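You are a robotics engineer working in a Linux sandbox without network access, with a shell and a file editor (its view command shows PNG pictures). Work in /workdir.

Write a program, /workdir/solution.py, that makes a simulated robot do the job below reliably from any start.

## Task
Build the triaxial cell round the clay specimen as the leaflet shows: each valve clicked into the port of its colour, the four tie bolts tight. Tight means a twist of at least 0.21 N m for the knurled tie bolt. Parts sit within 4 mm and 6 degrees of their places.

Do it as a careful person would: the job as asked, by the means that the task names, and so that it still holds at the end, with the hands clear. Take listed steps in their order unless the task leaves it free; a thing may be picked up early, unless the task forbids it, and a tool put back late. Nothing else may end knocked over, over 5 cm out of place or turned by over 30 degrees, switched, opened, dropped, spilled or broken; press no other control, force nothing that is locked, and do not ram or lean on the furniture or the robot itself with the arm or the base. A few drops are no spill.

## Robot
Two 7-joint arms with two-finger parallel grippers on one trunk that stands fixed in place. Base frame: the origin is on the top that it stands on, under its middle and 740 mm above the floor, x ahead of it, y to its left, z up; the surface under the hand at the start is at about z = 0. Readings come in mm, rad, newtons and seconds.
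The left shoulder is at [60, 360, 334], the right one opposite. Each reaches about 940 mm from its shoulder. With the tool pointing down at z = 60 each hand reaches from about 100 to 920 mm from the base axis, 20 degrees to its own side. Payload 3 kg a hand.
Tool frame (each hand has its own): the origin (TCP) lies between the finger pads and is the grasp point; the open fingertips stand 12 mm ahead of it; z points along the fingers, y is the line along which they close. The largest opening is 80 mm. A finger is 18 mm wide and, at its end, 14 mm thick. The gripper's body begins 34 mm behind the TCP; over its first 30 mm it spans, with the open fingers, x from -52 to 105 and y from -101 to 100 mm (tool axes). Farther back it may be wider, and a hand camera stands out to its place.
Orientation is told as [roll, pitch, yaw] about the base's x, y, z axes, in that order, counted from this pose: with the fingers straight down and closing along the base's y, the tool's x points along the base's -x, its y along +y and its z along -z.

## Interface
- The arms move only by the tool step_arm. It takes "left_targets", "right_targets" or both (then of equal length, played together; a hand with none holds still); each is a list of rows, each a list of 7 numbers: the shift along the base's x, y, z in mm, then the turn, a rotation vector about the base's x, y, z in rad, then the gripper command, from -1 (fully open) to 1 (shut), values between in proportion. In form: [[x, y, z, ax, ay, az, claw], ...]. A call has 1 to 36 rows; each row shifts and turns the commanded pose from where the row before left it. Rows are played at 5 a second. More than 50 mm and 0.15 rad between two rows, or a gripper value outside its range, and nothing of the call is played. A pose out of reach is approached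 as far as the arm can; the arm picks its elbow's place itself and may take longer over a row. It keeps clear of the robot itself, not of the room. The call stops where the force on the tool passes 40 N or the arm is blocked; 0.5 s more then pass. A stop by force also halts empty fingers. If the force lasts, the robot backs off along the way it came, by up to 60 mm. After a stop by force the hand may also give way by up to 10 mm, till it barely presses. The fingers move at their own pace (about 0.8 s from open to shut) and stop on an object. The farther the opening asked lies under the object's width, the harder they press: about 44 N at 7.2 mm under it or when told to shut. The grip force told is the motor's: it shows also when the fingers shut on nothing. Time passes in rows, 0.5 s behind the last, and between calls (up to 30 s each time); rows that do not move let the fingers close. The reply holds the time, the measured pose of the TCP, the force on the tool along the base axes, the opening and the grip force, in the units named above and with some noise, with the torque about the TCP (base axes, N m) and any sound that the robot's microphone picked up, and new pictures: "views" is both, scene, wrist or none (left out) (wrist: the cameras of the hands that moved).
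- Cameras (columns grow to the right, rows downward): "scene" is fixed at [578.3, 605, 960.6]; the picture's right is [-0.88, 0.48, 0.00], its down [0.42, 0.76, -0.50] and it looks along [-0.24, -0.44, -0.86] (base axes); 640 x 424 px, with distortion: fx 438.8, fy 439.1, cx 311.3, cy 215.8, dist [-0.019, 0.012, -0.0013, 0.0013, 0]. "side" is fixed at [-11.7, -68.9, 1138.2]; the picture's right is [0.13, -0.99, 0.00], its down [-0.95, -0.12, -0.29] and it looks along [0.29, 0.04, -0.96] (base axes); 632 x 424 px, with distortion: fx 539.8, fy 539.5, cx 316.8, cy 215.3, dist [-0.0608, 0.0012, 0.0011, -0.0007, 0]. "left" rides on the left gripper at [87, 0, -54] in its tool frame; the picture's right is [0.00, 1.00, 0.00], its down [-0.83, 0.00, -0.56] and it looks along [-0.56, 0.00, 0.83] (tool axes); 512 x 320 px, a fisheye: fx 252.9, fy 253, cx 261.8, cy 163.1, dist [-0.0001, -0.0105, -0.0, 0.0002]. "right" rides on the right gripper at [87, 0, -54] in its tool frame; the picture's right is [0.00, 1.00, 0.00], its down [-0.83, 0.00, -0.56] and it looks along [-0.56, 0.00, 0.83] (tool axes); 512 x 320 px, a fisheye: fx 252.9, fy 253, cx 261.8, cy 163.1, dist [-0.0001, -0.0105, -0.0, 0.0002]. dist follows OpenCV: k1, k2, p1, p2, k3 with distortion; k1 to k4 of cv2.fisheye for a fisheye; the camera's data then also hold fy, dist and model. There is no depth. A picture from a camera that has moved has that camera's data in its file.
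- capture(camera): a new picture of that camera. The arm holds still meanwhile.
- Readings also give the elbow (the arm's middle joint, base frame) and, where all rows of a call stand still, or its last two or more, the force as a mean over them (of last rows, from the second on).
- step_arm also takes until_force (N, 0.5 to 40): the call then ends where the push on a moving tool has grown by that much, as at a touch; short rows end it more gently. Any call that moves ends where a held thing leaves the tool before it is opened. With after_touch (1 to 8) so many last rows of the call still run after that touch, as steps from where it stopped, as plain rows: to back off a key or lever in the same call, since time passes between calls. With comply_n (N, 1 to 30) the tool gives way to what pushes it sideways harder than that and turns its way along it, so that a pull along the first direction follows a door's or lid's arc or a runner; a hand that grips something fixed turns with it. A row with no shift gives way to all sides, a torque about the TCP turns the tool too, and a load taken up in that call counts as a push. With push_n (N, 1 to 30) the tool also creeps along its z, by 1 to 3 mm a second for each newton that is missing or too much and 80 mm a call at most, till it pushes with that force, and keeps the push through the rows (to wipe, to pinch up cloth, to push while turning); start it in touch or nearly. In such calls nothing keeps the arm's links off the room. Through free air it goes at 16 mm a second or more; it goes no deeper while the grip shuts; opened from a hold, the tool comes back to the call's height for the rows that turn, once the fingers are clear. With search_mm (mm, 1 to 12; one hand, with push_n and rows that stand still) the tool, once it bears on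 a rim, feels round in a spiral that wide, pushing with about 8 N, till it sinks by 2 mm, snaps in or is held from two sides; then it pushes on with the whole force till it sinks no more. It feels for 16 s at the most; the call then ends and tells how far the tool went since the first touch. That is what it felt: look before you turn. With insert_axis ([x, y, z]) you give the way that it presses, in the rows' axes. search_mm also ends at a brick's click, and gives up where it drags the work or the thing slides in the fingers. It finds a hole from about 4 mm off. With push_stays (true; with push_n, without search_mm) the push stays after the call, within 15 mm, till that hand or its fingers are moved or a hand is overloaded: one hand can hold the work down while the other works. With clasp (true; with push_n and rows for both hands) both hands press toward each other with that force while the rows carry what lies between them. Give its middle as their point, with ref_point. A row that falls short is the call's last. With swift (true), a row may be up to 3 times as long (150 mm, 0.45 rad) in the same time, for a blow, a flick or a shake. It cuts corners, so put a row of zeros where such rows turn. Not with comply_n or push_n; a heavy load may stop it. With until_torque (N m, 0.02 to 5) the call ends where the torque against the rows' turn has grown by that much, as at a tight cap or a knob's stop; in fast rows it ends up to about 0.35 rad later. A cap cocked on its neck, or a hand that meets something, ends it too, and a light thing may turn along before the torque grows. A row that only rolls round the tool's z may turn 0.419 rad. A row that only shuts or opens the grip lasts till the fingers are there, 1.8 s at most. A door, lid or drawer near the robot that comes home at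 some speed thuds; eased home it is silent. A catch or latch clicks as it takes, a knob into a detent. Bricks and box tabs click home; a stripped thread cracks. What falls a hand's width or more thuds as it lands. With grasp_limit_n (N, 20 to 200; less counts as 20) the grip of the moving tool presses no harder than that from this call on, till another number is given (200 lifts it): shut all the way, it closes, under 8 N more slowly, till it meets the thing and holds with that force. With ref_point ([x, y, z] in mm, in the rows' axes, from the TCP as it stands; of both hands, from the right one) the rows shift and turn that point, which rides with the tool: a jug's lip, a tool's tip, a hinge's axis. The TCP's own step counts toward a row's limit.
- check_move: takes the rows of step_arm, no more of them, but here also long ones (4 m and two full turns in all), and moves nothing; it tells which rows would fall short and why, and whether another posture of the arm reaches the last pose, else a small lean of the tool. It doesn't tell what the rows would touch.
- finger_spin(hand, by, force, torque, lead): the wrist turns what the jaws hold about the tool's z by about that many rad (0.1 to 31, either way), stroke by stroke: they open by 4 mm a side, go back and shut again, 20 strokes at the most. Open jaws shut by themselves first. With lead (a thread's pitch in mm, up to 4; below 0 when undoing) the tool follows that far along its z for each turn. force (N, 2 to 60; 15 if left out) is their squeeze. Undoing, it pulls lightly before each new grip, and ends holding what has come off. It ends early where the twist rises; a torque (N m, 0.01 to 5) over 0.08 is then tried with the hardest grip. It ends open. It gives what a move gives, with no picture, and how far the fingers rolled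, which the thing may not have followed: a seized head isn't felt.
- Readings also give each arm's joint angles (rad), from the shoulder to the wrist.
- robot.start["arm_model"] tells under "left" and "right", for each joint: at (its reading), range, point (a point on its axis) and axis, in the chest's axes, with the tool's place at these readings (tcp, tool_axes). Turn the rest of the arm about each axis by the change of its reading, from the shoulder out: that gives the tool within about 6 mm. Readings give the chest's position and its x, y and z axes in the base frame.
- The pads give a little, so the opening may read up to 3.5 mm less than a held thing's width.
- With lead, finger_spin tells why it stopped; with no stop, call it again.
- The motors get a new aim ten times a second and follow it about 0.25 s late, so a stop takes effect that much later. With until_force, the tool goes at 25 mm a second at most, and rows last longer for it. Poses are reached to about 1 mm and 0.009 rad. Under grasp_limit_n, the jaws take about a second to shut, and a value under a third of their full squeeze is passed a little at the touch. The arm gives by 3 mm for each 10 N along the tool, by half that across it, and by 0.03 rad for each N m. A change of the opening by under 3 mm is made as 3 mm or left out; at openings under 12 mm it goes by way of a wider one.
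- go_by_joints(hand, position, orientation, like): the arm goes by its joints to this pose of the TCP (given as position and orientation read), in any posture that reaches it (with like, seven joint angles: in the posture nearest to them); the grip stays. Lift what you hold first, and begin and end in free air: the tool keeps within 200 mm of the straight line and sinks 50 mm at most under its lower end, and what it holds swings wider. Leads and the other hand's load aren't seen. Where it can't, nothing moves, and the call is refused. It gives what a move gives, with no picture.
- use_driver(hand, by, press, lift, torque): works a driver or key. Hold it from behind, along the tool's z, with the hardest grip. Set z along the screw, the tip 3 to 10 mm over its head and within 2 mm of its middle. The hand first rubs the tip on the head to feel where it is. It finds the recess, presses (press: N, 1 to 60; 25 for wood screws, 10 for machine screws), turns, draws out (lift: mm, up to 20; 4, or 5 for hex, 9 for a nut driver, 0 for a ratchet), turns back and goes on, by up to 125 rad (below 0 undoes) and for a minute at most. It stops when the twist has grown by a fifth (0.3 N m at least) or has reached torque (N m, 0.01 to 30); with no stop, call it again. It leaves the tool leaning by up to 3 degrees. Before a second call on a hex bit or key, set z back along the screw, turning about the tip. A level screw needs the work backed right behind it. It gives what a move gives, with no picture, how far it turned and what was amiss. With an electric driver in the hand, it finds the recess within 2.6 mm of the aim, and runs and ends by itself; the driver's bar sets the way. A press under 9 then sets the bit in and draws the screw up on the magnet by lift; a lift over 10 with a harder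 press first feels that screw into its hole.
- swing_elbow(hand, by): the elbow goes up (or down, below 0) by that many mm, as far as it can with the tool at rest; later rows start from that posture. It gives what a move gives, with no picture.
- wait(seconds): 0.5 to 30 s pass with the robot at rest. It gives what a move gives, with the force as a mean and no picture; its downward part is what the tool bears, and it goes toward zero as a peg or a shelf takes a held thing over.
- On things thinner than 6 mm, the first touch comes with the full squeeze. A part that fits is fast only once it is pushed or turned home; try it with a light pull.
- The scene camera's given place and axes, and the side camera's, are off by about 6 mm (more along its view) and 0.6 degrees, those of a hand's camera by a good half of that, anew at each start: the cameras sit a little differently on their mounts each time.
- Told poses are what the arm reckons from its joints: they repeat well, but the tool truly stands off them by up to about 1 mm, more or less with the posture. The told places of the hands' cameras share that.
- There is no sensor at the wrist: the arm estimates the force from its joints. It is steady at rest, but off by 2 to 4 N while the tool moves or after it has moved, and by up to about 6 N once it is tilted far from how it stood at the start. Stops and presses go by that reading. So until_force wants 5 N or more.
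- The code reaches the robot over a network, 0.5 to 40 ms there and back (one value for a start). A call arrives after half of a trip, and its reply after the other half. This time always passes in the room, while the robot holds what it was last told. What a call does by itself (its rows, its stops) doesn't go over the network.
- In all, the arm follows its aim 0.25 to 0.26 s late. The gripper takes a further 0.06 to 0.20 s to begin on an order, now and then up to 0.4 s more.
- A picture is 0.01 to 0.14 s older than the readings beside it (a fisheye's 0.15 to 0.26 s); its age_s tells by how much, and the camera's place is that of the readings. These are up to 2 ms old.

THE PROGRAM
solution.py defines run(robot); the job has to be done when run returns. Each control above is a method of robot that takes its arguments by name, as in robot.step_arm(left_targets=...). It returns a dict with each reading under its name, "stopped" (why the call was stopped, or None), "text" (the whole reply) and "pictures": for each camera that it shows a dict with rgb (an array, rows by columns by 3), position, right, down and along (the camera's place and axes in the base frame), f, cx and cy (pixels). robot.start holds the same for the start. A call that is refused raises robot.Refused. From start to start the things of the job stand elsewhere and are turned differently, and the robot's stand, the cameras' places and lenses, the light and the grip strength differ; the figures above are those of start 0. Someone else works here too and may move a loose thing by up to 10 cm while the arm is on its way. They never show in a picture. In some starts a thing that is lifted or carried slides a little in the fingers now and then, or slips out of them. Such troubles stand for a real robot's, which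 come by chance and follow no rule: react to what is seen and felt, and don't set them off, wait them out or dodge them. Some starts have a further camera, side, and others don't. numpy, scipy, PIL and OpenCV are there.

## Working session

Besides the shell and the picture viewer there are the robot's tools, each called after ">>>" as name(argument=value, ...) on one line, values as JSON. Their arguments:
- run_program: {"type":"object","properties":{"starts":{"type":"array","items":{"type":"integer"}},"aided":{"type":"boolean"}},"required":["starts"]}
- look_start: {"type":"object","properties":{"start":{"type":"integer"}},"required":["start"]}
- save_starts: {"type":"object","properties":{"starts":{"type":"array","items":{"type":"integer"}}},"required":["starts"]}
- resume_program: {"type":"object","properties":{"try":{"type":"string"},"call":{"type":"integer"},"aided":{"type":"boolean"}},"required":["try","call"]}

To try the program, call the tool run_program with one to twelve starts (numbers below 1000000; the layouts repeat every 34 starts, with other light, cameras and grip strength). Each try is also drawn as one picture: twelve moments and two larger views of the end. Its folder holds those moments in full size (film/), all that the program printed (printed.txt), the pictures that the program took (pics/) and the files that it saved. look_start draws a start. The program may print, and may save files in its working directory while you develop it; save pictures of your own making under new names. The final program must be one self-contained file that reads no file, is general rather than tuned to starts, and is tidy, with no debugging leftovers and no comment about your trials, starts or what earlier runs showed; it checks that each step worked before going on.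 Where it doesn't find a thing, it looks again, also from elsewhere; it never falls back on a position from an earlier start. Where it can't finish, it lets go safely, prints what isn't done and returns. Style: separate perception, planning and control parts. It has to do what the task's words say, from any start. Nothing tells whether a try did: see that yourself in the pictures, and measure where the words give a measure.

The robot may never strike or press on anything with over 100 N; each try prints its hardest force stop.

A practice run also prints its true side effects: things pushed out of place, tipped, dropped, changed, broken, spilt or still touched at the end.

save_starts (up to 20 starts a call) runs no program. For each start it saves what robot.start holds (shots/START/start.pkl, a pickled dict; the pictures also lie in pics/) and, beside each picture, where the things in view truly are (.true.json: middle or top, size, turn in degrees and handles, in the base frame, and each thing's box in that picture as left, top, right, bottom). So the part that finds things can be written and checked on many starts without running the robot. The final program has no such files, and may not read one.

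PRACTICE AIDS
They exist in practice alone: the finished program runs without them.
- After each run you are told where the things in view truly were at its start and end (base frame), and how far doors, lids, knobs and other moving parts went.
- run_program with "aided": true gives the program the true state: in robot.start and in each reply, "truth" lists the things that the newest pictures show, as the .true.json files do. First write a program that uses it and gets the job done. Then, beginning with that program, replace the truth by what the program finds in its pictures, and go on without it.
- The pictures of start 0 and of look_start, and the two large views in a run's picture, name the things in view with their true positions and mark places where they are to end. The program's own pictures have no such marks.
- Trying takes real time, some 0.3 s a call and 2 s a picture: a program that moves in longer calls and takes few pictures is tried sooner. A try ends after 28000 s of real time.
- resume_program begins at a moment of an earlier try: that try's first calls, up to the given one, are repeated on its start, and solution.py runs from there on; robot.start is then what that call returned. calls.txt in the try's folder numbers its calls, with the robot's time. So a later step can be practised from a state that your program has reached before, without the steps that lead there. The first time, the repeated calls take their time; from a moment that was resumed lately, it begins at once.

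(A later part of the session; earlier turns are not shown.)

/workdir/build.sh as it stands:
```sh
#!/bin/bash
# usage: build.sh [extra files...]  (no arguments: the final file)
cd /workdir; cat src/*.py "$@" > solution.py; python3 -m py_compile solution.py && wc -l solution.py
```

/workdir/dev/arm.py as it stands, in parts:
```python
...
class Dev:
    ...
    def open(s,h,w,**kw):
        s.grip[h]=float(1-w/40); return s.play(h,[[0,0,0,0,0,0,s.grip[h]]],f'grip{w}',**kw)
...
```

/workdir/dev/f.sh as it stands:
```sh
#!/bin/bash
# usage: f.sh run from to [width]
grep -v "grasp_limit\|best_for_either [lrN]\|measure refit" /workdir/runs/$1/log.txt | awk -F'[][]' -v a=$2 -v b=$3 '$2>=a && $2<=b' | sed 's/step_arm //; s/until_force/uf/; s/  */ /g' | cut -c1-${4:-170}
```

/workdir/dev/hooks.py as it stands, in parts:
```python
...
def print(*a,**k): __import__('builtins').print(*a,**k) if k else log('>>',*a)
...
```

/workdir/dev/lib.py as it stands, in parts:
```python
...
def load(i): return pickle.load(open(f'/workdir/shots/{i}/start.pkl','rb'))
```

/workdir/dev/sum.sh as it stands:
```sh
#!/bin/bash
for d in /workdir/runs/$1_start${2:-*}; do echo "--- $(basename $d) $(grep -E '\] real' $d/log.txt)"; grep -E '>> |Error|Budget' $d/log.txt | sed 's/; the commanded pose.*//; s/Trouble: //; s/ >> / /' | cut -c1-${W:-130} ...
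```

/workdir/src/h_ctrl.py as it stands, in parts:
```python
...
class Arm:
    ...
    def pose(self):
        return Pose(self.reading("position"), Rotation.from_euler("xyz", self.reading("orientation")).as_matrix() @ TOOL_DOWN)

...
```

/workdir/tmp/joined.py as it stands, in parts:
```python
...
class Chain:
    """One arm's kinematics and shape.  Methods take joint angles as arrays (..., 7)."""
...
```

```bash
cd /workdir && dev/f.sh 057_start6 335 375 220; echo; dev/f.sh 057_start8 495 545 220; sed -n '/^def legs/,/^$/p' src/f_plan.py; cat src/e_kin.py
```

```text
[ 351.9] around valve red #40 q0.78 n75 moved [-1.5 2.7 0. ] err [-0.2 -0.1 0.3] tilt 85.0/85
[ 351.9] reach_for valve red pinches left cost 2.1 own 1.4 park -1.9 able ['left', 'right']
[ 355.4] {'uf': 9} L p=[231.9, -213.0, 13.0] F=[1.4, 0.7, 0.2] Tz=0.05 w=53.8 g=0.1 
[ 357.9] == set_aside
[ 357.9] laying_plan left cost 0.5 at [ 165.42 -196.84 14.26]
[ 364.1] >> Trouble: the right arm does not take the planned posture.
[ 364.1] == recover
[ 366.1] == fit_valve valve red
[ 366.1] == set_aside
[ 366.1] laying_plan left cost 0.5 at [ 165.42 -196.84 14.26]
[ 372.8] >> Trouble: the right arm does not take the planned posture.
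[ 372.8] == recover
[ 374.8] == fit_valve valve red
[ 374.8] == set_aside
[ 374.8] laying_plan left cost 0.5 at [ 165.42 -196.84 14.26]

[ 498.9] held valve red #51 q0.95 n69 moved [ 0.8 -0.16 0.06 0. 0.35 0. ] err [0.2 0.5 1.2] tilt 0.4/0 before err [-0.4 0.2 1.2] tilt 0.2/0
[ 498.9] around base #51 q1.00 n214 moved [-0.5 0.1 0. ] err [-0.8 1. -0. ] tilt 0.0/0 yaw 0.1
[ 501.0] held valve red #52 q0.95 n69 moved [ 0.09 -0.13 0.04 -0. 0.15 -0. ] err [-0.1 0.2 0.9] tilt 0.4/0 before err [-0.1 0.1 1. ] tilt 0.3/0
[ 501.0] around base #52 q1.00 n168 moved [-0.3 -0.1 0. ] err [-1.1 0.9 -0. ] tilt 0.0/0 yaw 0.1
[ 505.3] {'uf': 6.0} L p=[291.4, -228.6, 65.1] F=[0.9, 0.0, 3.1] Tz=-0.06 w=18.7 g=36.2 
[ 505.3] lower short 1.9 end off [0.2 0. 1.9] end [ 292. -228. 20.1]
[ 505.3] dab in at [ 0.25 0.05 -0. ]
[ 510.4] {} L p=[291.7, -228.6, 56.7] F=[-0.6, 0.9, 13.5] Tz=-0.02 w=18.4 g=36.1 heard: snap
[ 510.4] press True L p=[291.7, -228.6, 56.7] F=[-0.6, 0.9, 13.5] Tz=-0.02 w=18.4 g=36.1 short -0.3
[ 513.7] == stack ring
[ 533.0] >> Trouble: the left arm does not take the planned posture.
[ 533.0] == recover
[ 535.1] == stack ring
[ 544.2] >> Trouble: the left arm does not take the planned posture.
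[ 544.2] == recover
def legs(chain, start, goal):
    """A straight joint move, cut into pieces in which the tool goes nearly straight."""
    p = chain.forward(np.linspace(start, goal, 9))[0]
    bulge = norm(p - np.linspace(p[0], p[-1], 9)).max()
    if bulge < 90 and p[:, 2].min() > min(p[0, 2], p[-1, 2]) - 25 and np.abs(goal - start)[:6].max() < 1.6:
        return [goal]
    middle = (start + goal) / 2
    return legs(chain, start, middle) + legs(chain, middle, goal)

# ============================================================================
# Planning: the arms, the room and ways through it
# ============================================================================

def beads(a, b, radius, spacing=0.7):
    """Spheres (x, y, z, r) along a line."""
    a, b = np.array(a, float), np.array(b, float)
    count = int(np.ceil(norm(b - a) / (radius * spacing))) + 1
    return np.c_[np.linspace(a, b, count), np.full(count, radius)]


def hand_spheres(side):
    """The gripper's body, its camera and the wrist's last link, in the tool frame."""
    parts = [beads([0, -82, z], [0, 82, z], 23, 0.9) for z in (-58, -84)]
    parts += [beads([x, -94, -42], [x, 94, -42], 9, 1.4) for x in (-12, 12)]
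    parts += [beads([0, y, -43], [0, y, -95], 10, 1.5) for y in (-93, 93)]
    parts += [beads([-41, -8, z], [-41, 8, z], 14, 1.2) for z in (-55, -72)]
    parts += [beads([92, -4, -60], [92, 4, -60], 18), beads([82, 0, -70], [35, 0, -98], 15, 1.2),
              beads([0, 0, -122], [0, 0, -160], 47), beads([0, -70, -126], [0, 74, -126], 25, 1.0),
              beads([0, -98, -85], [0, -98, -118], 14, 1.2)]
    return np.vstack(parts) * [1, -side, 1, 1]


def finger_spheres(opening):
    half = []
    for x in (-5, 5):
        half += [beads([x, 4.5, 7.5], [x, 4.5, -6], 4.7, 1.0), beads([x, 9.5, 7.5], [x, 10.5, -6], 4.7, 1.0)]
    half.append(beads([0, 11, -12], [0, 17, -30], 11.5))
    half = np.vstack(half) + [0, opening / 2, 0, 0]
    return np.vstack([half, half * [1, -1, 1, 1]])


class Chain:
    """One arm's kinematics and shape.  Methods take joint angles as arrays (..., 7)."""

    LEVER = 300.0

    def __init__(self, start, hand):
        model = start["arm_model"][hand]
        chest = Pose(start["chest position"], np.array(start["chest axes"], float).T)
        self.side = 1 if hand == "left" else -1
        self.zero = np.array(model["at"])
        self.low, self.high = np.array(model["range"]).T
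        self.points = chest(model["point"])
        self.axes = unit(np.array(model["axis"]) @ chest.R.T)
        self.tool = chest * Pose(model["tcp"], Rotation.from_matrix(np.array(model["tool_axes"]).T).as_matrix())
        self.shoulder = self.points[0]
        self.skew = np.array([np.cross(np.eye(3), a) for a in self.axes])
        self.link_of, self.links = self._link_spheres()
        self.hand = hand_spheres(self.side)

    def _link_spheres(self):
        shoulder, _, upper, elbow, wrist, _, last = self.points
        axes, inward = self.axes, -self.side * self.axes[5]
        fore = unit(axes[4] * dot(axes[4], wrist - elbow))
        root = wrist - fore * dot(wrist - elbow, fore)
        hub = last + self.tool.axis * dot(wrist - last, self.tool.axis)
        groups = [(0, beads(shoulder - 72 * axes[1], shoulder + 72 * axes[1], 60, 1.2)),
                  (2, beads(shoulder + 0.35 * (upper - shoulder), shoulder + 0.85 * (upper - shoulder), 63)),
                  (3, beads(elbow - 58 * axes[3], elbow + 58 * axes[3], 58, 1.0)),
                  (3, beads(root + 60 * fore, root + 170 * fore, 61)),
                  (4, beads(wrist - 175 * fore + 50 * inward, wrist - 50 * fore + 85 * inward, 44)),
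                  (4, beads(wrist, wrist + 76 * inward, 56)),
                  (5, beads(hub - 45 * self.tool.axis, hub + 20 * self.tool.axis, 52)),
                  (5, beads(wrist, hub, 50)[1:-1])]
        return np.concatenate([[k] * len(g) for k, g in groups]), np.vstack([g for _, g in groups])

    def motions(self, q):
        """How each link has turned and shifted from the model's posture."""
        delta = np.asarray(q, float) - self.zero
        R, t = np.eye(3), np.zeros(3)
        Rs, ts = [], []
        for k in range(7):
            angle = delta[..., k, None, None]
            own = np.eye(3) + np.sin(angle) * self.skew[k] + (1 - np.cos(angle)) * (self.skew[k] @ self.skew[k])
            after = R @ own
            t = t + (R - after) @ self.points[k]
            R = after
            Rs.append(R)
            ts.append(t)
        return np.stack(Rs, -3), np.stack(ts, -2)

    def forward(self, q):
        R, t = self.motions(q)
        return R[..., 6, :, :] @ self.tool.p + t[..., 6, :], R[..., 6, :, :] @ self.tool.R

    def pose(self, q):
        return Pose(*self.forward(q))

    def spheres(self, q, carried):
        """Centres (..., n, 3) of the links' spheres, then of those carried in the tool frame."""
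        R, t = self.motions(q)
        links = np.einsum("...kij,kj->...ki", R[..., self.link_of, :, :], self.links[:, :3]) + t[..., self.link_of, :]
        held = self.tool(carried[:, :3]) @ np.swapaxes(R[..., 6, :, :], -1, -2) + t[..., 6, None, :]
        return np.concatenate([links, held], -2)

    def slack(self, q):
        """How far the joint that is nearest to its end is from it."""
        return np.minimum(q - self.low, self.high - q).min(-1)

    def jacobian(self, q):
        """The tool's position and rotation, and (..., 7, 6) how each joint moves them."""
        Rs, ts = self.motions(q)
        p = Rs[..., 6, :, :] @ self.tool.p + ts[..., 6, :]
        axes = np.einsum("...kij,kj->...ki", Rs, self.axes)
        pivots = np.einsum("...kij,kj->...ki", Rs, self.points) + ts
        J = np.concatenate([np.cross(axes, p[..., None, :] - pivots) / self.LEVER, axes], -1)
        return p, Rs[..., 6, :, :] @ self.tool.R, J

    def track(self, q, p, R, rounds=3):
        """The posture that the arm comes to when its tool makes a short move to (p, R)."""
        for _ in range(rounds):
            here, axes, J = self.jacobian(q)
            error = np.concatenate([(p - here) / self.LEVER, np.cross(axes, R, axis=-2).sum(-1) / 2], -1)
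            normal = np.swapaxes(J, -1, -2) @ J + 1e-4 * np.eye(6)
            q = q + (J @ np.linalg.solve(normal, error[..., None]))[..., 0]
        return q

    def to_ask_for(self, q):
        """go_by_joints lets the elbow drift towards the joints' middles: ask for a little less."""
        swing = np.linalg.svd(self.jacobian(q)[2])[0][:, 6]
        asked = q - 0.06 * swing * (swing @ ((self.low + self.high) / 2 - q))
        return np.clip(asked, self.low + 0.01, self.high - 0.01)

    def postures(self, p, R, count=72):
        """All postures, sampled by the last joint, for tool poses (n, 3), (n, 3, 3).

        Returns the index of the pose that each belongs to, and the joint angles.
        """
        shoulder, _, upper, elbow, wrist, _, last = self.points
        axes = self.axes
        upper_len, fore_len = norm(elbow - shoulder), norm(wrist - elbow)
        roll = np.linspace(self.low[6], self.high[6], count + 2)[1:-1]
        back = turn(np.outer(self.zero[6] - roll, axes[6]))
        whole = (R @ self.tool.R.T)[:, None]
        link6 = whole @ back
        w = (p + whole[:, 0] @ (last - self.tool.p))[:, None] + link6 @ (wrist - last)
        a6, a7 = link6 @ axes[5], link6 @ axes[6]
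        reach = norm(w - shoulder)
        line = unit(w - shoulder)
        at_wrist = (reach ** 2 + fore_len ** 2 - upper_len ** 2) / (2 * reach * fore_len)
        at_shoulder = (reach ** 2 + upper_len ** 2 - fore_len ** 2) / (2 * reach * upper_len)
        fore_sign, upper_sign = np.sign(dot(axes[4], wrist - elbow)), np.sign(dot(axes[2], elbow - shoulder))
        with np.errstate(invalid="ignore", divide="ignore"):
            cone5 = np.arccos(at_wrist) + angle_between(axes[4] * fore_sign, wrist - elbow)
            cone3 = np.arccos(at_shoulder) + angle_between(axes[2] * upper_sign, elbow - shoulder)
            e1 = unit(a6 - line * dot(a6, line)[..., None])
            swing = np.arccos(dot(a6, line) / (np.tan(cone5) * dot(a6, e1)))
        bend = np.sign(dot(axes[3], np.cross(elbow - shoulder, wrist - shoulder)))

        def twist(before, about, after):
            return np.arctan2(dot(np.cross(before, after), about), dot(before, after) - dot(before, about) * dot(after, about))

        found = []
        for way, flip in itertools.product((1, -1), (1, -1)):
            out = e1 * np.cos(swing)[..., None] + way * np.cross(line, e1) * np.sin(swing)[..., None]
            a5 = fore_sign * (line * np.cos(cone5)[..., None] - out * np.sin(cone5)[..., None])
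            a3 = upper_sign * (line * np.cos(cone3)[..., None] + out * np.sin(cone3)[..., None])
            a2 = flip * unit(np.cross(axes[0], a3))
            now = [EX, axes[0], a2, a3, bend * np.cross(out, line), a5, a6, a7]
            then = [EX, *axes]
            q = [self.zero[k] + twist(*now[k:k + 3]) - twist(*then[k:k + 3]) for k in range(6)]
            found.append(np.stack([*q, np.broadcast_to(roll, reach.shape)], -1))
        middle = (self.low + self.high) / 2
        q = middle + wrap(np.concatenate(found, 1) - middle)
        valid = np.nan_to_num(self.slack(q), nan=-1) > 0
        return np.nonzero(valid)[0], q[valid]
```

```bash
cd /workdir && python3 - <<'E'
import re
for d,a,b in(('057_start6',356,382),('057_start8',512,545)):
    for l in open(f'runs/{d}/calls.txt'):
        m=re.match(r'\s*(\d+)\D+([\d.]+)',l)
        if m and a<=float(m[2])<=b: print(l.strip()[:230])
    print()
E
sed -n '/^class Router/,/^def legs/p' src/f_plan.py
```

```text
227 356.6 s step_arm
228 357.9 s step_arm
229 359.9 s go_by_joints
230 361.3 s go_by_joints
231 362.7 s go_by_joints
232 364.1 s go_by_joints
233 365.1 s wait
234 366.1 s wait
235 368.6 s go_by_joints
236 370.0 s go_by_joints
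237 371.4 s go_by_joints
238 372.8 s go_by_joints
239 373.8 s wait
240 374.8 s wait
241 377.3 s go_by_joints
242 378.7 s go_by_joints
243 380.1 s go_by_joints
244 381.4 s go_by_joints

344 512.9 s step_arm
345 513.7 s step_arm
346 519.2 s go_by_joints
347 521.0 s go_by_joints
348 522.9 s go_by_joints
349 525.4 s go_by_joints
350 528.0 s go_by_joints
351 530.2 s go_by_joints
352 531.6 s go_by_joints
353 533.0 s go_by_joints
354 534.1 s wait
355 535.1 s wait
356 539.9 s go_by_joints
357 541.4 s go_by_joints
358 542.8 s go_by_joints
359 544.2 s go_by_joints

class Router:
    """Finds postures that lead from one posture to another by straight joint moves.

    The tool keeps well away from everything where it can, and near upright if asked.
    """

    # Tries, gap to keep, height to keep and lean allowed, from generous to tight.
    STAGES = ((40, 35, 160, 0.35), (80, 25, 120, 0.7), (500, 15, 60, 1.5))

    def __init__(self, room, start, goal, carried, upright, rng):
        self.room, self.chain, self.carried, self.upright, self.rng = room, room.chain, carried, upright, rng
        self.ends = np.array([start, goal])
        self.end_gaps, self.end_heights = (np.min(v, -1) for v in room.arm_gaps(self.ends, carried))
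        self.end_lean = self.lean(self.ends).max()

    def lean(self, q):
        return angle_between(self.chain.forward(q)[1][..., 2], -EZ)

    def advance(self, a, b, stage):
        """The farthest posture that is come to on the way from a to b."""
        _, margin, floor, lean = stage
        q = np.linspace(a, b, int(np.abs(b - a).max() / 0.04) + 3)
        gaps, heights = self.room.arm_gaps(q, self.carried)
        away = np.abs(q[:, None] - self.ends).max(-1)
        fits = gaps.min(-1) >= np.minimum(margin, (self.end_gaps - 2 + 50 * away).min(-1))
        fits &= heights.min(-1) >= np.minimum(floor, (self.end_heights - 8 + 120 * away).min(-1))
        fits &= self.lean(q) < self.end_lean + lean + (0 if self.upright else 0.6)
        return b if fits.all() else q[max(fits.argmin() - 3, 0)]

    def sample(self, near):
        """A random posture, mostly with the tool higher and more upright than in posture near."""
        rng, chain = self.rng, self.chain
        q = near + rng.normal(0, rng.uniform(0.1, 0.7), 7)
        if rng.uniform() < 0.7:
            raised = chain.forward(near)[0] + vec(rng.normal(0, 70, 2), rng.uniform(0, 250))
            for share in (0.25, 0.5, 1.0):
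                p, R = chain.forward(q)
                q = chain.track(q, p + share * (raised - p), turn(share * np.cross(R[:, 2], -EZ)) @ R, 1)
        return np.clip(q, chain.low + 0.08, chain.high - 0.08)

    def connect(self, stage):
        """Grows a tree of paths from either end until the two meet."""
        trees = [[[end]] for end in self.ends]

        def nearest(tree, q):
            return min(tree, key=lambda path: norm(path[-1] - q))

        grown = trees[0][0]
        for k in range(stage[0]):
            met = nearest(trees[1 - k % 2], grown[-1])
            if self.advance(grown[-1], met[-1], stage) is met[-1]:
                return grown + met[::-1] if k % 2 == 0 else met + grown[::-1]
            tree = trees[1 - k % 2]
            pool = tree if self.rng.uniform() < 0.7 else trees[k % 2]
            target = self.sample(pool[self.rng.integers(len(pool))][-1])
            grown = nearest(tree, target)
            step = self.advance(grown[-1], target, stage)
            if norm(step - grown[-1]) > 0.1:
                grown = grown + [step]
                tree.append(grown)
        return None

    def shortened(self, path, stage):
        """The path without needless corners, and with the others cut as far as they can be."""
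        k = 1
        while k < len(path) - 1:
            before, corner, after = path[k - 1:k + 2]
            middle = (before + after) / 2
            for share in (1.0, 0.7, 0.4, 0.0):
                cut = corner + share * (middle - corner)
                if self.advance(before, cut, stage) is cut and self.advance(cut, after, stage) is after:
                    break
            path[k:k + 1] = [] if share == 1.0 else [cut]
            k += share != 1.0
        return path

    def route(self):
        """The postures after the start, or None."""
        for stage in self.STAGES:
            path = self.connect(stage)
            if path:
                return self.shortened(self.shortened(path, stage), stage)[1:]
        return None


def legs(chain, start, goal):
```

```bash
cd /workdir && grep -n "^PARKING" tmp/src_038/g_moves.py; python3 - <<'E'
import pickle,glob,numpy as np
np.set_printoptions(precision=2,suppress=True,linewidth=200)
for d in sorted(glob.glob('runs/057_*')):
    S=pickle.load(open(d+'/shots.pkl','rb')); seen=set()
    for s in S:
        o='left' if s['cam']=='right' else 'right'
        q=np.array(s['state'][o+'_joint angles'])
        k=(o,*np.round(q,1))
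        if abs(q[0]+0.5)>0.15 and k not in seen and s['tag'] not in('hand_over',): seen.add(k); print(d[5:],round(s['state']['clock']),o,q,s['tag'])
E
```

```text
9:PARKING = np.array([[-0.5, -0.48, -0.5, 2.24, -0.23, 1.33, 0.1], [-1.9, -0.35, 0.0, 2.1, 0.0, 1.35, 0.0]])
057_start1 460 left [-1.78 -0.02 -0.12  2.   -0.    1.25  0.  ] reach_for
057_start1 567 left [-1.88 -0.02 -0.02  2.   -0.    1.25  0.  ] reach_for
057_start1 669 left [-1.53 -0.02 -0.36  2.   -0.01  1.25  0.01] reach_for
057_start1 772 right [-1.8  -0.02 -0.1   2.   -0.    1.25  0.  ] reach_for
057_start11 218 left [-1.84 -0.02 -0.05  2.   -0.    1.25  0.01] reach_for
057_start11 287 right [-1.85 -0.02 -0.05  2.   -0.    1.25  0.  ] reach_for
057_start11 1830 right [-1.61 -0.02 -0.29  2.   -0.01  1.25  0.01] reach_for
057_start13 476 left [-1.67 -0.02 -0.23  2.   -0.    1.25  0.  ] reach_for
057_start13 642 left [-1.79 -0.02 -0.11  2.   -0.    1.25  0.  ] reach_for
057_start13 1699 right [-1.82 -0.02 -0.08  2.   -0.    1.25 -0.  ] reach_for
057_start2 743 left [-1.82 -0.02 -0.08  2.    0.    1.25 -0.  ] reach_for
057_start3 477 right [-1.68 -0.02 -0.22  2.   -0.    1.25  0.  ] reach_for
057_start3 577 left [-1.81 -0.02 -0.09  2.    0.    1.25 -0.  ] reach_for
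057_start5 301 right [-1.79 -0.02 -0.11  2.    0.    1.25  0.01] reach_for
057_start5 519 right [-1.88 -0.02 -0.02  2.    0.    1.25 -0.  ] reach_for
057_start5 596 right [-1.8  -0.02 -0.09  2.   -0.01  1.25  0.  ] reach_for
057_start5 1278 right [-2.24 -0.02  0.33  2.    0.01  1.25 -0.01] strokes
057_start6 352 right [-1.48 -0.02 -0.42  2.   -0.01  1.26  0.  ] reach_for
057_start8 284 right [-1.95 -0.02  0.05  2.    0.    1.25  0.  ] reach_for
```

```bash
cd /workdir && cat dev/t_fit.py | head -40; cat dev/offplan.py | head -50; ./build.sh; python3 - <<'E'
import pickle,numpy as np,solution as S
np.set_printoptions(precision=2,suppress=True,linewidth=200)
st=pickle.load(open('runs/057_start8/start.pkl','rb'))
for h in('left','right'):
    c=S.Chain(st,h)
    for q in([-0.5,-0.48,-0.5,2.24,-0.23,1.33,0.1],[-1.9,-0.35,0,2.1,0,1.35,0],[-1.9,-0.02,0,2,0,1.25,0],[-1.9,-0.15,0,2.05,0,1.25,0],[-1.9,0.17,0,1.9,0,1.1,0],[-1.9,0.2,0,1.95,0,1.0,0]):
        p=c.pose(np.array(q)); print(h,q,p.p,p.axis)
E
```

```text
from offplan import *
import sys,time
L={k:{n:Pose(*t) for n,t in T.items()} for k,T in pickle.load(open('/workdir/tmp/layouts.pkl','rb')).items()}
r=Run('038_start4'); j=shop(r)
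def built(T,base):
    j.things.clear(); j.things.update({n:p for n,p in T.items() if n not in VALVES+list(SEATS)+BOLTS}); j.things['base']=base
    for n,p in zip(VALVES,PORTS): j.things[n]=Pose.flat(vec(base(p)[:2],12),0)
    for n,(h,_) in SEATS.items(): j.things[n]=Pose.flat(vec(base.p[:2],h),base.yaw)
    for n,p in zip(BOLTS,BOLT_HOLES): j.things[n]=Pose.flat(vec(base(p)[:2],19),0)
    j.fitted=VALVES+list(SEATS)
def costs():
    out=[]
    held=Pose.tool([0,0,184]).inverse()
    for name in BOLTS:
        seat,depth=j.bolt_seat(name),PLATE_TOP-THREAD_START+6
        c=[j.setting_plan(a,name,held,seat,depth) for a in j.arms]
        w=j.best_plan(j.arms,winding_options(j.head_of(name),(4.4,3.2,2.0,1.2)),[name])
        out.append('/'.join(f'{p.cost:.0f}' if p else '-' for p in c)+(f' w{w.cost:.0f}' if w else ' wNONE'))
    return out
if __name__=='__main__':
  for k in sorted(L):
    b=L[k]['base']; 
    if norm(b.p[:2]-(60,360*np.sign(b.p[1])))>330 and b.p[0]>230: continue
    built(L[k],b); print(k,b.p.round(),round(np.degrees(b.yaw)),costs(),flush=True)
  print(sorted((int(T['base'].p[0]),int(T['base'].p[1])) for T in L.values()))
from off2 import *
class FakeRobot:
    class Refused(Exception): pass
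    def __init__(s,r):
        s.start=dict(r.st); s.start['pictures']={h:next(x['pic'] for x in r.S if x['cam']==h) for h in r.chains}
def shop(r,things=None):
    j=Builder(FakeRobot(r)); j.things.update(things or r.things)
    for a in j.arms:
        a.eye=r.eyes[a.hand]
    j.parked={h:PARKING[0] for h in r.chains}; j.best_for_either=lambda o,n:j.best_plan(j.arms,o,[n])
    return j
def blockers(j,arm,tool,opening,without=()):
    car=arm.carried(opening,False); c=tool(car[:,:3]); out={}
    S={n:solids_of({n:p}) for n,p in j.things.items() if n not in without}; S['mast']=MAST; S['feet']=robot_solids(j.arms[0].chain)+robot_solids(j.arms[1].chain)
    for n,ss in S.items():
        g=np.min([s.distance(c)-car[:,3] for s in ss],0); k=g.argmin()
        if g[k]<8: out[n]=(round(g[k],1),car[k,:3].round().tolist())
    return out
def topview(j,size=1.0):
    im=np.full((int(760*size),int(1400*size),3),230,np.uint8)
    f=lambda P:(np.c_[700-P[:,1],700-P[:,0]]*size).astype(np.int32)
    S=[(n,s) for n,p in j.things.items() for s in solids_of({n:p})]+[('',s) for s in MAST[:2]+robot_solids(j.arms[0].chain)+robot_solids(j.arms[1].chain)]
    for n,s in S:
        P=np.vstack([s.pose(c*s.half+circle(s.rounding,0,16)) for c in itertools.product((1,-1),repeat=3)])
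        col={'valve red':(0,0,255),'valve blue':(255,0,0),'valve green':(0,160,0),'valve yellow':(0,190,220)}.get(n,(60,60,60))
        if n=='leaflet': P=j.things[n](grid((0,180),(-212,212),0))
        cv2.polylines(im,[cv2.convexHull(f(P))],True,col,1,cv2.LINE_AA)
    return im
if __name__=='__main__':
    import sys
    r=Run(sys.argv[1]); j=shop(r,r.view(28).things)
    for n in VALVES:
        o=grasps(n,j.things[n]); p=j.best_for_either(o,[n],28); print(n,p and (p.hand,round(p.cost,1)),blockers(j,j.arms[0],o[0].way[0],28,[n]))
    cv2.imwrite('/workdir/tmp/sheet.jpg',topview(j,0.8))
2700 solution.py
left [-0.5, -0.48, -0.5, 2.24, -0.23, 1.33, 0.1] [254.61 743.7  430.28] [ 0.    0.01 -1.  ]
left [-1.9, -0.35, 0, 2.1, 0, 1.35, 0] [-88.57 793.67 468.8 ] [-0.01  0.04 -1.  ]
left [-1.9, -0.02, 0, 2, 0, 1.25, 0] [-112.02  862.22  360.63] [ 0.03 -0.08 -1.  ]
left [-1.9, -0.15, 0, 2.05, 0, 1.25, 0] [-105.54  843.28  405.07] [ 0.   -0.01 -1.  ]
left [-1.9, 0.17, 0, 1.9, 0, 1.1, 0] [-132.35  921.67  310.77] [ 0.01 -0.03 -1.  ]
left [-1.9, 0.2, 0, 1.95, 0, 1.0, 0] [-133.3   924.43  278.53] [ 0.   -0.01 -1.  ]
right [-0.5, -0.48, -0.5, 2.24, -0.23, 1.33, 0.1] [ 255.22 -743.26  430.15] [ 0. -0. -1.]
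right [-1.9, -0.35, 0, 2.1, 0, 1.35, 0] [ -87.94 -793.54  468.7 ] [-0.01 -0.04 -1.  ]
right [-1.9, -0.02, 0, 2, 0, 1.25, 0] [-111.34 -862.09  360.51] [ 0.03  0.08 -1.  ]
right [-1.9, -0.15, 0, 2.05, 0, 1.25, 0] [-104.88 -843.16  404.96] [ 0.    0.01 -1.  ]
right [-1.9, 0.17, 0, 1.9, 0, 1.1, 0] [-131.64 -921.55  310.64] [ 0.01  0.03 -1.  ]
right [-1.9, 0.2, 0, 1.95, 0, 1.0, 0] [-132.58 -924.32  278.4 ] [ 0.    0.01 -1.  ]
```

View /workdir/runs/057_start1/film.png

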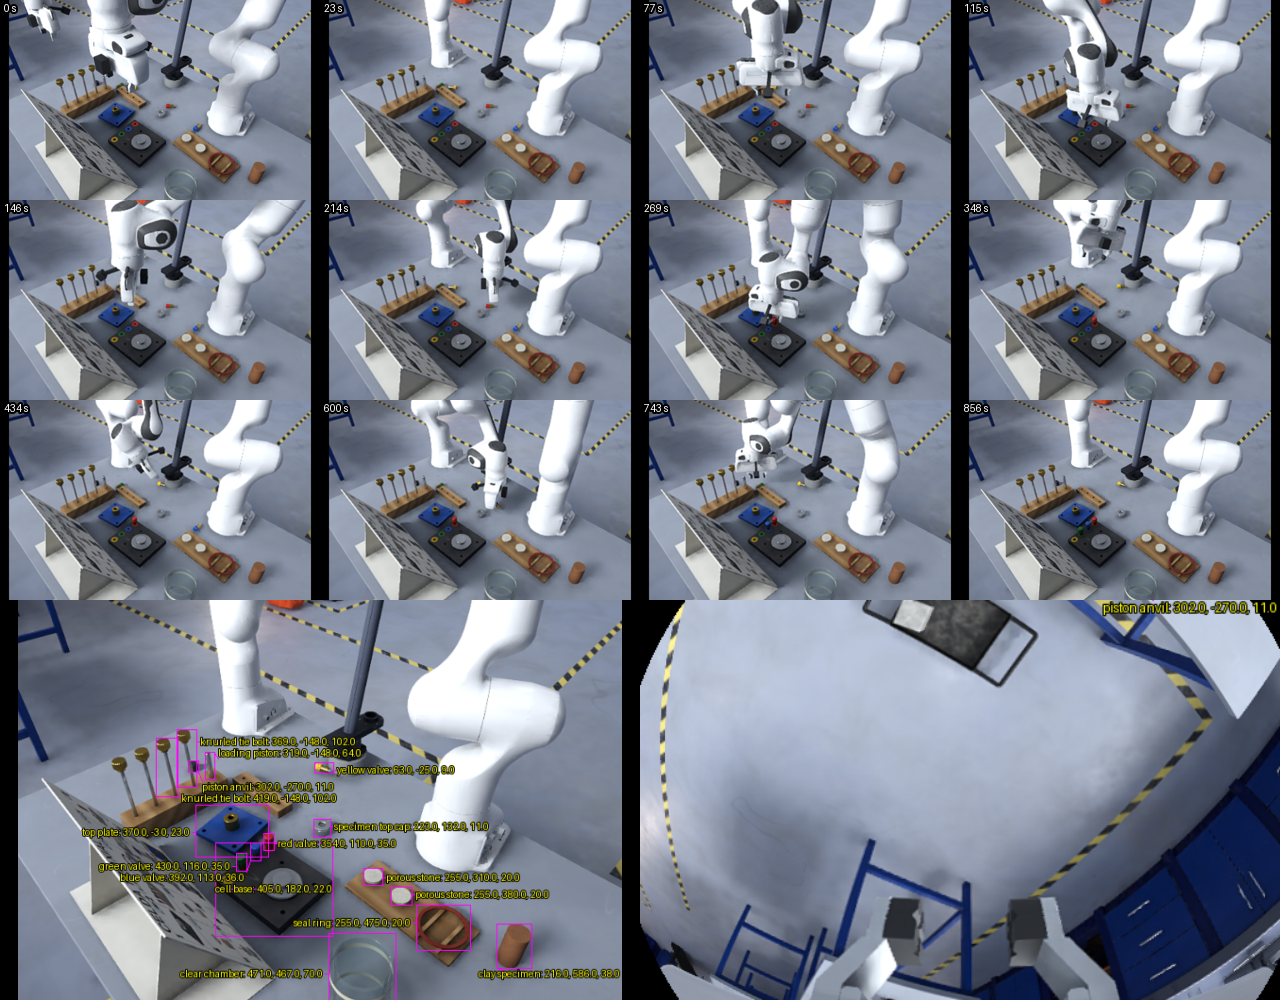

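```bash
cd /workdir && grep -n "force\b.*N\|blocked\|backed" runs/057_start11/log.txt | cut -c1-300 | head; grep -n "force\b.*N\|blocked\|backed" runs/057_start5/log.txt | cut -c1-300 | head -4; dev/f.sh 057_start11 722 880 175 | grep -v "around base\|reach_for"
```

```text
298:[1016.9]     step_arm {} L p=[351.9, 125.4, 203.9] F=[-0.5, 0.4, 0.4] Tz=0.24 w=26.8 g=37.4 @ 2 (left hand): the force on the tool passed its limit at 83 N (the readings are from after the stop); the commanded pose is now the measured one
300:[1021.5]     step_arm {'until_force': 6.0} L p=[351.2, 124.6, 205.7] F=[0.2, -1.6, -0.1] Tz=0.3 w=27.2 g=37.2 @ 5 (left hand): the force on the tool passed its limit at 40 N (the readings are from after the stop); the commanded pose is now the measured one
288:[1045.7]     step_arm {'until_force': 6.0} L p=[377.1, -12.2, 204.5] F=[2.1, 2.6, -1.0] Tz=-0.38 w=28.2 g=31.9 @ 7 (left hand): the force on the tool passed its limit at 40 N (the readings are from after the stop); the commanded pose is now the measured one
[ 724.8] around specimen #65 q0.99 n132 moved [ 1.2 -0.2 0. ] err [ 0.2 -0.9 0. ] tilt 0.0/0
[ 727.9] {'uf': 9} L p=[180.6, 543.2, 62.6] F=[-1.1, -0.3, 0.5] Tz=0.4 w=52.6 g=0.0 
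[ 731.4] {} L p=[180.9, 544.5, 115.7] F=[-0.3, -0.6, 0.9] Tz=0.15 w=24.3 g=0.1 @ 4 (left hand): the held thing left the tool; the commanded pose is now the measured one
[ 731.4] >> Trouble: the left hand was stopped: stopped in row 4 (left hand): the held thing left the tool; the commanded pose is now the measured one.
[ 731.4] == recover
[ 735.4] == seek specimen
[ 751.1] around specimen #66 q0.96 n247 moved [ 0. -0. 0.] err [-0.3 -0.9 0. ] tilt 0.0/0
[ 751.1] find specimen [180.72 545.1 0. ] err [-0.3 -0.9 0. ] tilt 0.0/0
[ 766.3] around specimen #69 q1.00 n132 moved [-0. -0. 0.] err [-0.2 -0.8 -0. ] tilt 0.0/0
[ 766.3] find specimen [180.82 545.22 0. ] err [-0.2 -0.8 -0. ] tilt 0.0/0
[ 766.3] == stack specimen
[ 780.4] around specimen #72 q0.98 n132 moved [-0.2 -0.6 0. ] err [-0.4 -1.3 -0. ] tilt 0.0/0
[ 784.2] {'uf': 9} L p=[180.9, 544.6, 61.6] F=[0.3, -0.7, 0.3] Tz=0.41 w=52.0 g=0.1 
[ 791.0] refused go_by_joints was refused: it found no way there; nothing moved
[ 792.6] refused go_by_joints was refused: it found no way there; nothing moved
[ 799.0] held specimen #73 q0.95 n118 moved [ 0. -0.48 -0.04 0.12 0.25 -0. ] err [ 0.6 -0.8 -0.4] tilt 0.1/0 before err [ 0.5 -0.4 -0.5] tilt 0.3/0
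[ 801.7] held specimen #74 q0.95 n119 moved [-0. -0.03 0. 0.04 0.15 -0. ] err [ 0.4 -1.1 0.4] tilt 0.6/1 before err [ 0.3 -1.1 0.4] tilt 0.5/1
[ 803.0] {'uf': 6} L p=[406.8, 154.4, 115.9] F=[0.3, -0.1, -1.7] Tz=0.39 w=38.0 g=18.0 
[ 803.0] lower short 0.4 end off [-0.3 -0.4 0.4] end [406.4 153.8 54.3]
[ 806.5] {'uf': 6.0} L p=[406.6, 154.3, 112.2] F=[-0.5, 0.4, 2.2] Tz=0.34 w=38.0 g=18.1 
[ 806.5] lower short 0.2 end off [ 0.2 -0.3 0.2] end [407. 153.9 50.6]
[ 810.4] around specimen #75 q0.98 n162 moved [-0.4 -0.2 0. ] err [ 0.9 -0.2 0.4] tilt 0.0/0
[ 810.4] inspect specimen ok
[ 810.4] == stack stone 2
[ 823.5] around stone 2 #76 q0.97 n91 moved [0.2 0.5 0. ] err [ 0.2 -0.3 0.2] tilt 0.0/0
[ 826.6] {'uf': 9} L p=[359.8, 383.1, 30.0] F=[-0.5, -0.1, 0.0] Tz=0.45 w=51.8 g=0.1 
[ 840.2] held stone 2 #77 q0.80 n84 moved [-0. -0.13 0.05 -0.01 2.82 -0. ] err [-0.2 -0.2 3.5] tilt 2.9/0 before err [-0.4 -0.1 3.6] tilt 0.2/0
[ 845.0] held stone 2 #78 q0.88 n84 moved [ 0. 0.01 0.1 -0.01 -0.13 0. ] err [-0.7 0. 3. ] tilt 0.4/3 before err [-0.7 -0. 3.1] tilt 0.2/3
[ 846.2] {'uf': 6} L p=[406.1, 153.8, 143.3] F=[-1.1, 0.0, 2.5] Tz=0.3 w=36.2 g=28.3 
[ 846.2] lower short 0.3 end off [-0.3 -0.5 0.3] end [406.5 153.6 130.2]
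[ 848.9] {'uf': 6.0} L p=[407.0, 154.0, 142.1] F=[-1.1, 0.1, 2.2] Tz=0.33 w=36.2 g=28.6 @ 3 (left hand): touch
[ 848.9] lower short 2.6 end off [ 0.6 -0.3 2.6] end [407.4 153.8 129. ]
[ 848.9] >> Trouble: the stone 2 does not go down to its seat.
[ 848.9] == recover
[ 852.0] == stack stone 2
[ 855.6] held stone 2 #79 q0.82 n84 moved [ 0. -0.02 0.05 -0.01 2.66 0. ] err [-0.9 -0.3 2.6] tilt 2.5/0 before err [-1. -0.3 2.6] tilt 0.2/0
[ 858.3] held stone 2 #80 q0.95 n84 moved [ 0. -0.01 0.11 -0.01 -0.12 0. ] err [-0.3 0.2 3. ] tilt 0.2/2 before err [-0.3 0.2 3.2] tilt 0.3/2
[ 859.5] {'uf': 6} L p=[405.5, 154.5, 142.7] F=[-1.0, -1.4, 2.0] Tz=0.32 w=36.2 g=28.3 
[ 859.5] lower short -0.5 end off [-0.4 -0.1 -0.5] end [406.3 154.1 129.4]
[ 862.2] {'uf': 6.0} L p=[406.3, 154.1, 142.4] F=[-0.3, -0.4, 1.3] Tz=0.27 w=36.2 g=28.5 @ 3 (left hand): touch
[ 862.2] lower short 2.7 end off [ 0.4 -0.6 2.7] end [407.2 153.7 129.1]
[ 862.2] >> Trouble: the stone 2 does not go down to its seat.
[ 862.2] == recover
[ 865.3] == stack stone 2
[ 868.7] held stone 2 #81 q0.81 n84 moved [ 0. -0.11 -0.03 -0.01 -2.4 0. ] err [-0.8 -0.2 2. ] tilt 2.3/0 before err [-0.6 -0.1 2. ] tilt 0.2/0
[ 871.5] held stone 2 #82 q0.75 n83 moved [ 0. -0.06 -0.03 -0.03 1.3 0. ] err [-0.8 -0.3 2.8] tilt 1.1/3 before err [-0.9 -0.2 2.7] tilt 0.4/3
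[ 872.7] {'uf': 6} L p=[406.7, 154.4, 143.3] F=[-0.3, -0.1, 0.7] Tz=0.47 w=36.2 g=28.2 
[ 872.7] lower short 0.2 end off [ 0.1 -0. 0.2] end [407. 154.1 130.1]
[ 874.8] {'uf': 6.0} L p=[407.0, 154.3, 142.0] F=[-0.4, -0.3, 1.2] Tz=0.52 w=36.2 g=28.4 @ 4 (left hand): touch
[ 874.8] lower short 2.4 end off [ 0.7 -0.3 2.4] end [407.6 153.8 128.8]
[ 877.8] around stone 2 #83 q0.97 n114 moved [ 1.2 -0.8 0. ] err [ 0.8 -0.9 -0.4] tilt 0.0/0
[ 877.8] inspect stone 2 ok
[ 877.8] == stack cap
```

```bash
cd /workdir && dev/f.sh 057_start11 995 1035 235 | grep -v "around base\|reach_for"; echo; dev/f.sh 057_start5 1035 1055 235 | grep -v "around base\|reach_for"; grep -c '!! stack' runs/057_*/log.txt
```

```text
[ 997.0] held bolt 1 #98 q0.77 n116 moved [ 0.04 0.02 0.1 -0.02 -0. 0. ] err [ 20.4 337.6 186.7] tilt 0.3/0 before err [ 20.3 337.5 186.8] tilt 0.3/0
[ 997.0] around plate #98 q0.95 n188 moved [0.3 0.1 0. ] err [-0.1 0.3 0. ] tilt 0.0/0 yaw -0.2
[1001.0] {'uf': 7} L p=[362.2, 128.4, 364.2] F=[-0.4, 0.3, 0.6] Tz=0.44 w=26.8 g=36.9 @ 12 (left hand): touch
[1001.0] lower short 1.0 end off [0.2 0.1 1. ] end [361.9 129.4 180. ]
[1001.7] gauge 1.5 held [ 0.1 -0.02 185.7 ]
[1005.1] {'uf': 6.0} L p=[352.1, 122.9, 355.5] F=[-0.2, -0.1, -0.3] Tz=0.5 w=26.8 g=37.1 
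[1005.1] lower short 0.3 end off [-0.1 -0.4 0.3] end [351.8 123.9 169.8]
[1005.1] dab in at [-0.08 -0.41 -0. ]
[1007.7] {'uf': 10} L p=[352.2, 123.1, 308.1] F=[-0.3, -0.2, -0.6] Tz=0.38 w=26.8 g=36.9 
[1007.7] lower short -0.0 end off [ 0.1 -0. -0. ] end [352.1 124.3 122.4]
[1010.2] {'uf': 10} L p=[352.4, 123.2, 261.7] F=[-0.6, 0.0, -1.3] Tz=0.24 w=26.8 g=37.4 
[1010.2] lower short 0.1 end off [ 0.3 -0.1 0.1] end [352.3 124.4 76. ]
[1012.7] {'uf': 10} L p=[352.1, 124.1, 214.3] F=[-1.3, -0.5, -0.4] Tz=0.13 w=26.8 g=36.7 
[1012.7] lower short -0.7 end off [ 0. 0.7 -0.7] end [352. 125.3 28.6]
[1015.4] {'uf': 6.0} L p=[352.4, 123.7, 204.3] F=[-0.7, 0.8, 0.4] Tz=0.28 w=26.8 g=37.2 
[1015.4] lower short 0.5 end off [0.1 0.5 0.5] end [352. 125.2 18.6]
[1016.9] {} L p=[351.9, 125.4, 203.9] F=[-0.5, 0.4, 0.4] Tz=0.24 w=26.8 g=37.4 @ 2 (left hand): the force on the tool passed its limit at 83 N (the readings are from after the stop); the commanded pose is now the measured one
[1018.0] starts_thread False L p=[351.8, 125.5, 208.9] F=[-0.3, -0.1, -1.1] Tz=0.13 w=26.8 g=36.7
[1021.5] {'uf': 6.0} L p=[351.2, 124.6, 205.7] F=[0.2, -1.6, -0.1] Tz=0.3 w=27.2 g=37.2 @ 5 (left hand): the force on the tool passed its limit at 40 N (the readings are from after the stop); the commanded pose is now the measured one
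[1021.5] lower short 1.9 end off [-1.7 1.9 1.9] end [350.3 126.6 20. ]
[1024.7] starts_thread True L p=[351.4, 124.8, 204.4] F=[4.6, -4.1, -12.1] Tz=-0.02 w=27.2 g=36.9
[1024.7] dab in at [-1.65 1.91 0.01]
[1027.8] == insert_bolt bolt 2

[1035.4] {'uf': 6.0} L p=[377.3, -11.9, 353.7] F=[1.1, 1.1, -1.9] Tz=-0.17 w=27.5 g=31.8 
[1035.4] lower short -0.2 end off [-0.2 -0.1 -0.2] end [376.4 -12. 169.3]
[1035.4] dab in at [-0.2 -0.17 0. ]
[1038.0] {'uf': 10} L p=[377.1, -11.8, 307.0] F=[0.8, 0.2, -1.2] Tz=-0.39 w=27.5 g=32.3 
[1038.0] lower short 0.2 end off [-0.1 0.3 0.2] end [376.3 -11.9 122.6]
[1040.5] {'uf': 10} L p=[377.5, -11.8, 259.9] F=[0.3, 0.1, -0.4] Tz=-0.19 w=27.5 g=32.2 
[1040.5] lower short -0.4 end off [ 0.4 0.4 -0.4] end [376.7 -11.9 75.5]
[1043.0] {'uf': 10} L p=[376.5, -11.6, 213.8] F=[1.4, 0.2, 0.3] Tz=-0.19 w=27.5 g=32.3 
[1043.0] lower short 0.1 end off [-0.5 0.8 0.1] end [375.7 -11.7 29.4]
[1045.7] {'uf': 6.0} L p=[377.1, -12.2, 204.5] F=[2.1, 2.6, -1.0] Tz=-0.38 w=28.2 g=31.9 @ 7 (left hand): the force on the tool passed its limit at 40 N (the readings are from after the stop); the commanded pose is now the measured one
[1045.7] !! stack {'cap': [1.1, -0.3], 'yaw': 238.0, 'base': [337.9, 36.3], 'byaw': -94.0, 'tilt': [0, 0]} last seen 1043.7 [-0.25 -0.25 -9.8 0. 0. 0. ] by feel < lower < dab < catch_thread L p=[377.1, -12.2, 204.5] F=[2.1, 2.6, -1.0] 
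[1045.7] lower short 2.0 end off [0.1 0.2 2. ] end [376.3 -12.3 20.1]
[1048.9] starts_thread False L p=[377.1, -12.2, 207.8] F=[-0.5, 0.4, -2.3] Tz=-0.28 w=28.2 g=32.2
runs/057_start1/log.txt:0
runs/057_start11/log.txt:5
runs/057_start13/log.txt:5
runs/057_start2/log.txt:2
runs/057_start3/log.txt:6
runs/057_start5/log.txt:6
runs/057_start6/log.txt:0
runs/057_start8/log.txt:0
```

```bash
cd /workdir && for s in 3 5 11 13; do echo start $s; grep '!! stack' runs/057_start$s/log.txt | sed 's/!! stack//; s/last seen//; s/step_arm//; s/ [LR] p=.*F=/ F=/; s/Tz.*//; s/  */ /g' | tr -d "'" | cut -c1-235; done; grep -h "passed its limit" runs/03[1-8]_*/log.txt runs/04*/log.txt runs/05[0-6]*/log.txt | grep -o "limit at [0-9]* N" | sort | uniq -c
```

```text
start 3
[ 712.6] {cap: [0.0, -0.4], yaw: -39.0, base: [392.0, -61.6], byaw: -89.0, tilt: [0, 2]} None [-0.06 -0.22 -4.79 0. 0. 0. ] by feel < lower < stack < persist F=[-0.9, 2.9, -1.0] 
[ 714.0] {cap: [0.0, 0.6], yaw: -39.0, base: [392.0, -61.6], byaw: -89.0, tilt: [0, 1]} 712.6 [-0.06 0.12 -5.19 0. 0. 0. ] by feel < lower < stack < persist F=[-2.1, 2.1, 2.2] 
[ 714.9] {cap: [1.0, 0.6], yaw: -39.0, base: [392.0, -61.6], byaw: -89.0, tilt: [0, 0]} 714.0 [0. 0. 0. 0. 0. 0.] by set_opening < let_go < release < stack < persist < _persist2 F=[-1.3, 2.5, -0.6] 
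[1446.0] {cap: [1.0, 0.6], yaw: -39.0, base: [390.0, -60.6], byaw: -89.0, tilt: [0, 0]} 1444.2 [ 0. 0. 0. -0. -0. -0.7] by roll < draw_tight < persist < _persist2 < tighten F=[-3.1, 3.3, -0.8] 
[1639.3] {cap: [1.0, 1.0], yaw: -39.0, base: [389.0, -62.0], byaw: -90.0, tilt: [0, 0]} 1638.4 [0. 0. 0. 0. 0. 0.] by set_opening < grasp < strokes < draw_tight < persist F=[3.5, -0.2, -0.2] 
[1647.8] {cap: [0.0, 1.4], yaw: -39.0, base: [388.0, -63.4], byaw: -91.0, tilt: [0, 0]} 1646.1 [ 0. 0. 0. 0. 0. -0.7] by roll < draw_tight < persist < _persist2 < tighten F=[-1.9, 1.8, -0.2] 
start 5
[ 848.3] {cap: [1.1, -0.9], yaw: 238.0, base: [337.9, 37.9], byaw: -95.0, tilt: [0, 1]} None [ 0.88 0.17 -4.25 0. 0. 0. ] by feel < lower < stack < persist F=[1.0, 1.0, 0.1] 
[ 850.9] {cap: [1.1, 0.1], yaw: 238.0, base: [337.9, 37.9], byaw: -95.0, tilt: [0, 0]} 850.0 [0. 0. 0. 0. 0. 0.] by set_opening < let_go < release < stack < persist < _persist2 F=[-0.2, 0.3, 1.1] 
[1045.7] {cap: [1.1, -0.3], yaw: 238.0, base: [337.9, 36.3], byaw: -94.0, tilt: [0, 0]} 1043.7 [-0.25 -0.25 -9.8 0. 0. 0. ] by feel < lower < dab < catch_thread F=[2.1, 2.6, -1.0] 
[1702.3] {cap: [0.1, 0.1], yaw: 238.0, base: [336.9, 34.9], byaw: -95.0, tilt: [0, 0]} 1700.6 [ 0. 0. 0. 0. 0. -0.7] by roll < draw_tight < persist < _persist2 < tighten F=[-3.6, -2.3, -0.1] 
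[1778.4] {cap: [1.1, -0.5], yaw: 238.0, base: [335.9, 36.5], byaw: -96.0, tilt: [0, 0]} 1776.7 [ 0. 0. 0. -0. 0. -0.7] by roll < draw_tight < persist < _persist2 < tighten F=[-4.2, 3.2, 4.0] 
[1831.9] {cap: [1.2, -0.1], yaw: 238.0, base: [334.8, 35.1], byaw: -97.0, tilt: [0, 0]} 1830.2 [ 0. 0. 0. -0. -0. -0.7] by roll < draw_tight < persist < _persist2 < tighten F=[-3.0, -2.6, 0.7] 
start 11
[ 899.1] {cap: [-1.0, -1.0], yaw: 22.0, base: [407.0, 155.0], byaw: -17.0, tilt: [0, 0]} None [-0.1 -0.56 -4.56 0. 0. 0. ] by feel < lower < stack < persist F=[-0.1, 0.2, -0.2] 
[1083.2] {cap: [-0.4, -0.8], yaw: 23.0, base: [407.4, 151.8], byaw: -18.0, tilt: [0, 0]} 1081.1 [-0.55 0.88 -9.68 0. 0. 0. ] by feel < lower < dab < catch_thread F=[3.2, 1.6, -4.9] 
[1563.8] {cap: [0.6, -0.8], yaw: 22.0, base: [405.4, 151.8], byaw: -18.0, tilt: [0, 0]} 1562.1 [ 0. 0. 0. -0. -0. -0.7] by roll < draw_tight < persist < _persist2 < tighten F=[-3.2, 3.7, 2.5] 
[1713.7] {cap: [-0.8, -1.7], yaw: 23.0, base: [405.8, 152.7], byaw: -19.0, tilt: [0, 0]} 1712.0 [ 0. 0. 0. 0. -0. -0.7] by roll < draw_tight < persist < _persist2 < tighten F=[-3.0, 1.2, 1.7] 
[1788.6] {cap: [-0.2, -0.6], yaw: 23.0, base: [406.2, 150.6], byaw: -20.0, tilt: [0, 0]} 1786.9 [ 0. 0. 0. -0. 0. -0.7] by roll < draw_tight < persist < _persist2 < tighten F=[1.1, -6.6, 2.1] 
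start 13
[ 730.3] {cap: [0.1, -0.3], yaw: -50.0, base: [333.9, 119.3], byaw: -94.0, tilt: [0, 0]} None [-0.2 -0.24 -4.28 0. 0. 0. ] by feel < lower < stack < persist F=[-1.3, 1.7, 0.6] 
[1471.2] {cap: [0.1, -0.3], yaw: -50.0, base: [333.9, 121.3], byaw: -94.0, tilt: [0, 0]} 1470.3 [0. 0. 0. 0. 0. 0.] by set_opening < grasp < strokes < draw_tight < persist F=[-0.8, -5.7, -0.4] 
[1540.7] {cap: [0.1, 0.1], yaw: -50.0, base: [332.9, 119.9], byaw: -95.0, tilt: [0, 0]} 1539.8 [0. 0. 0. 0. 0. 0.] by set_opening < grasp < strokes < draw_tight < persist F=[-0.5, 0.2, 2.0] 
[1738.2] {cap: [-0.9, -0.9], yaw: -51.0, base: [332.9, 120.9], byaw: -95.0, tilt: [0, 1]} 1736.3 [ 0. 0. 99.7 0. 0. 0. ] by glide < leave < release < fit_piston < persist F=[-0.6, -0.5, -0.1] 
[1776.8] {cap: [-1.9, -0.9], yaw: -51.0, base: [332.9, 120.9], byaw: -95.0, tilt: [0, 0]} 1774.5 [ -0.3 0. -12.8 0. 0. 0. ] by feel < lower < dab < thread F=[0.4, 1.2, -1.0] 
     13 limit at 40 N
      2 limit at 45 N
      2 limit at 46 N
      1 limit at 48 N
      3 limit at 49 N
      1 limit at 65 N
      4 limit at 71 N
```

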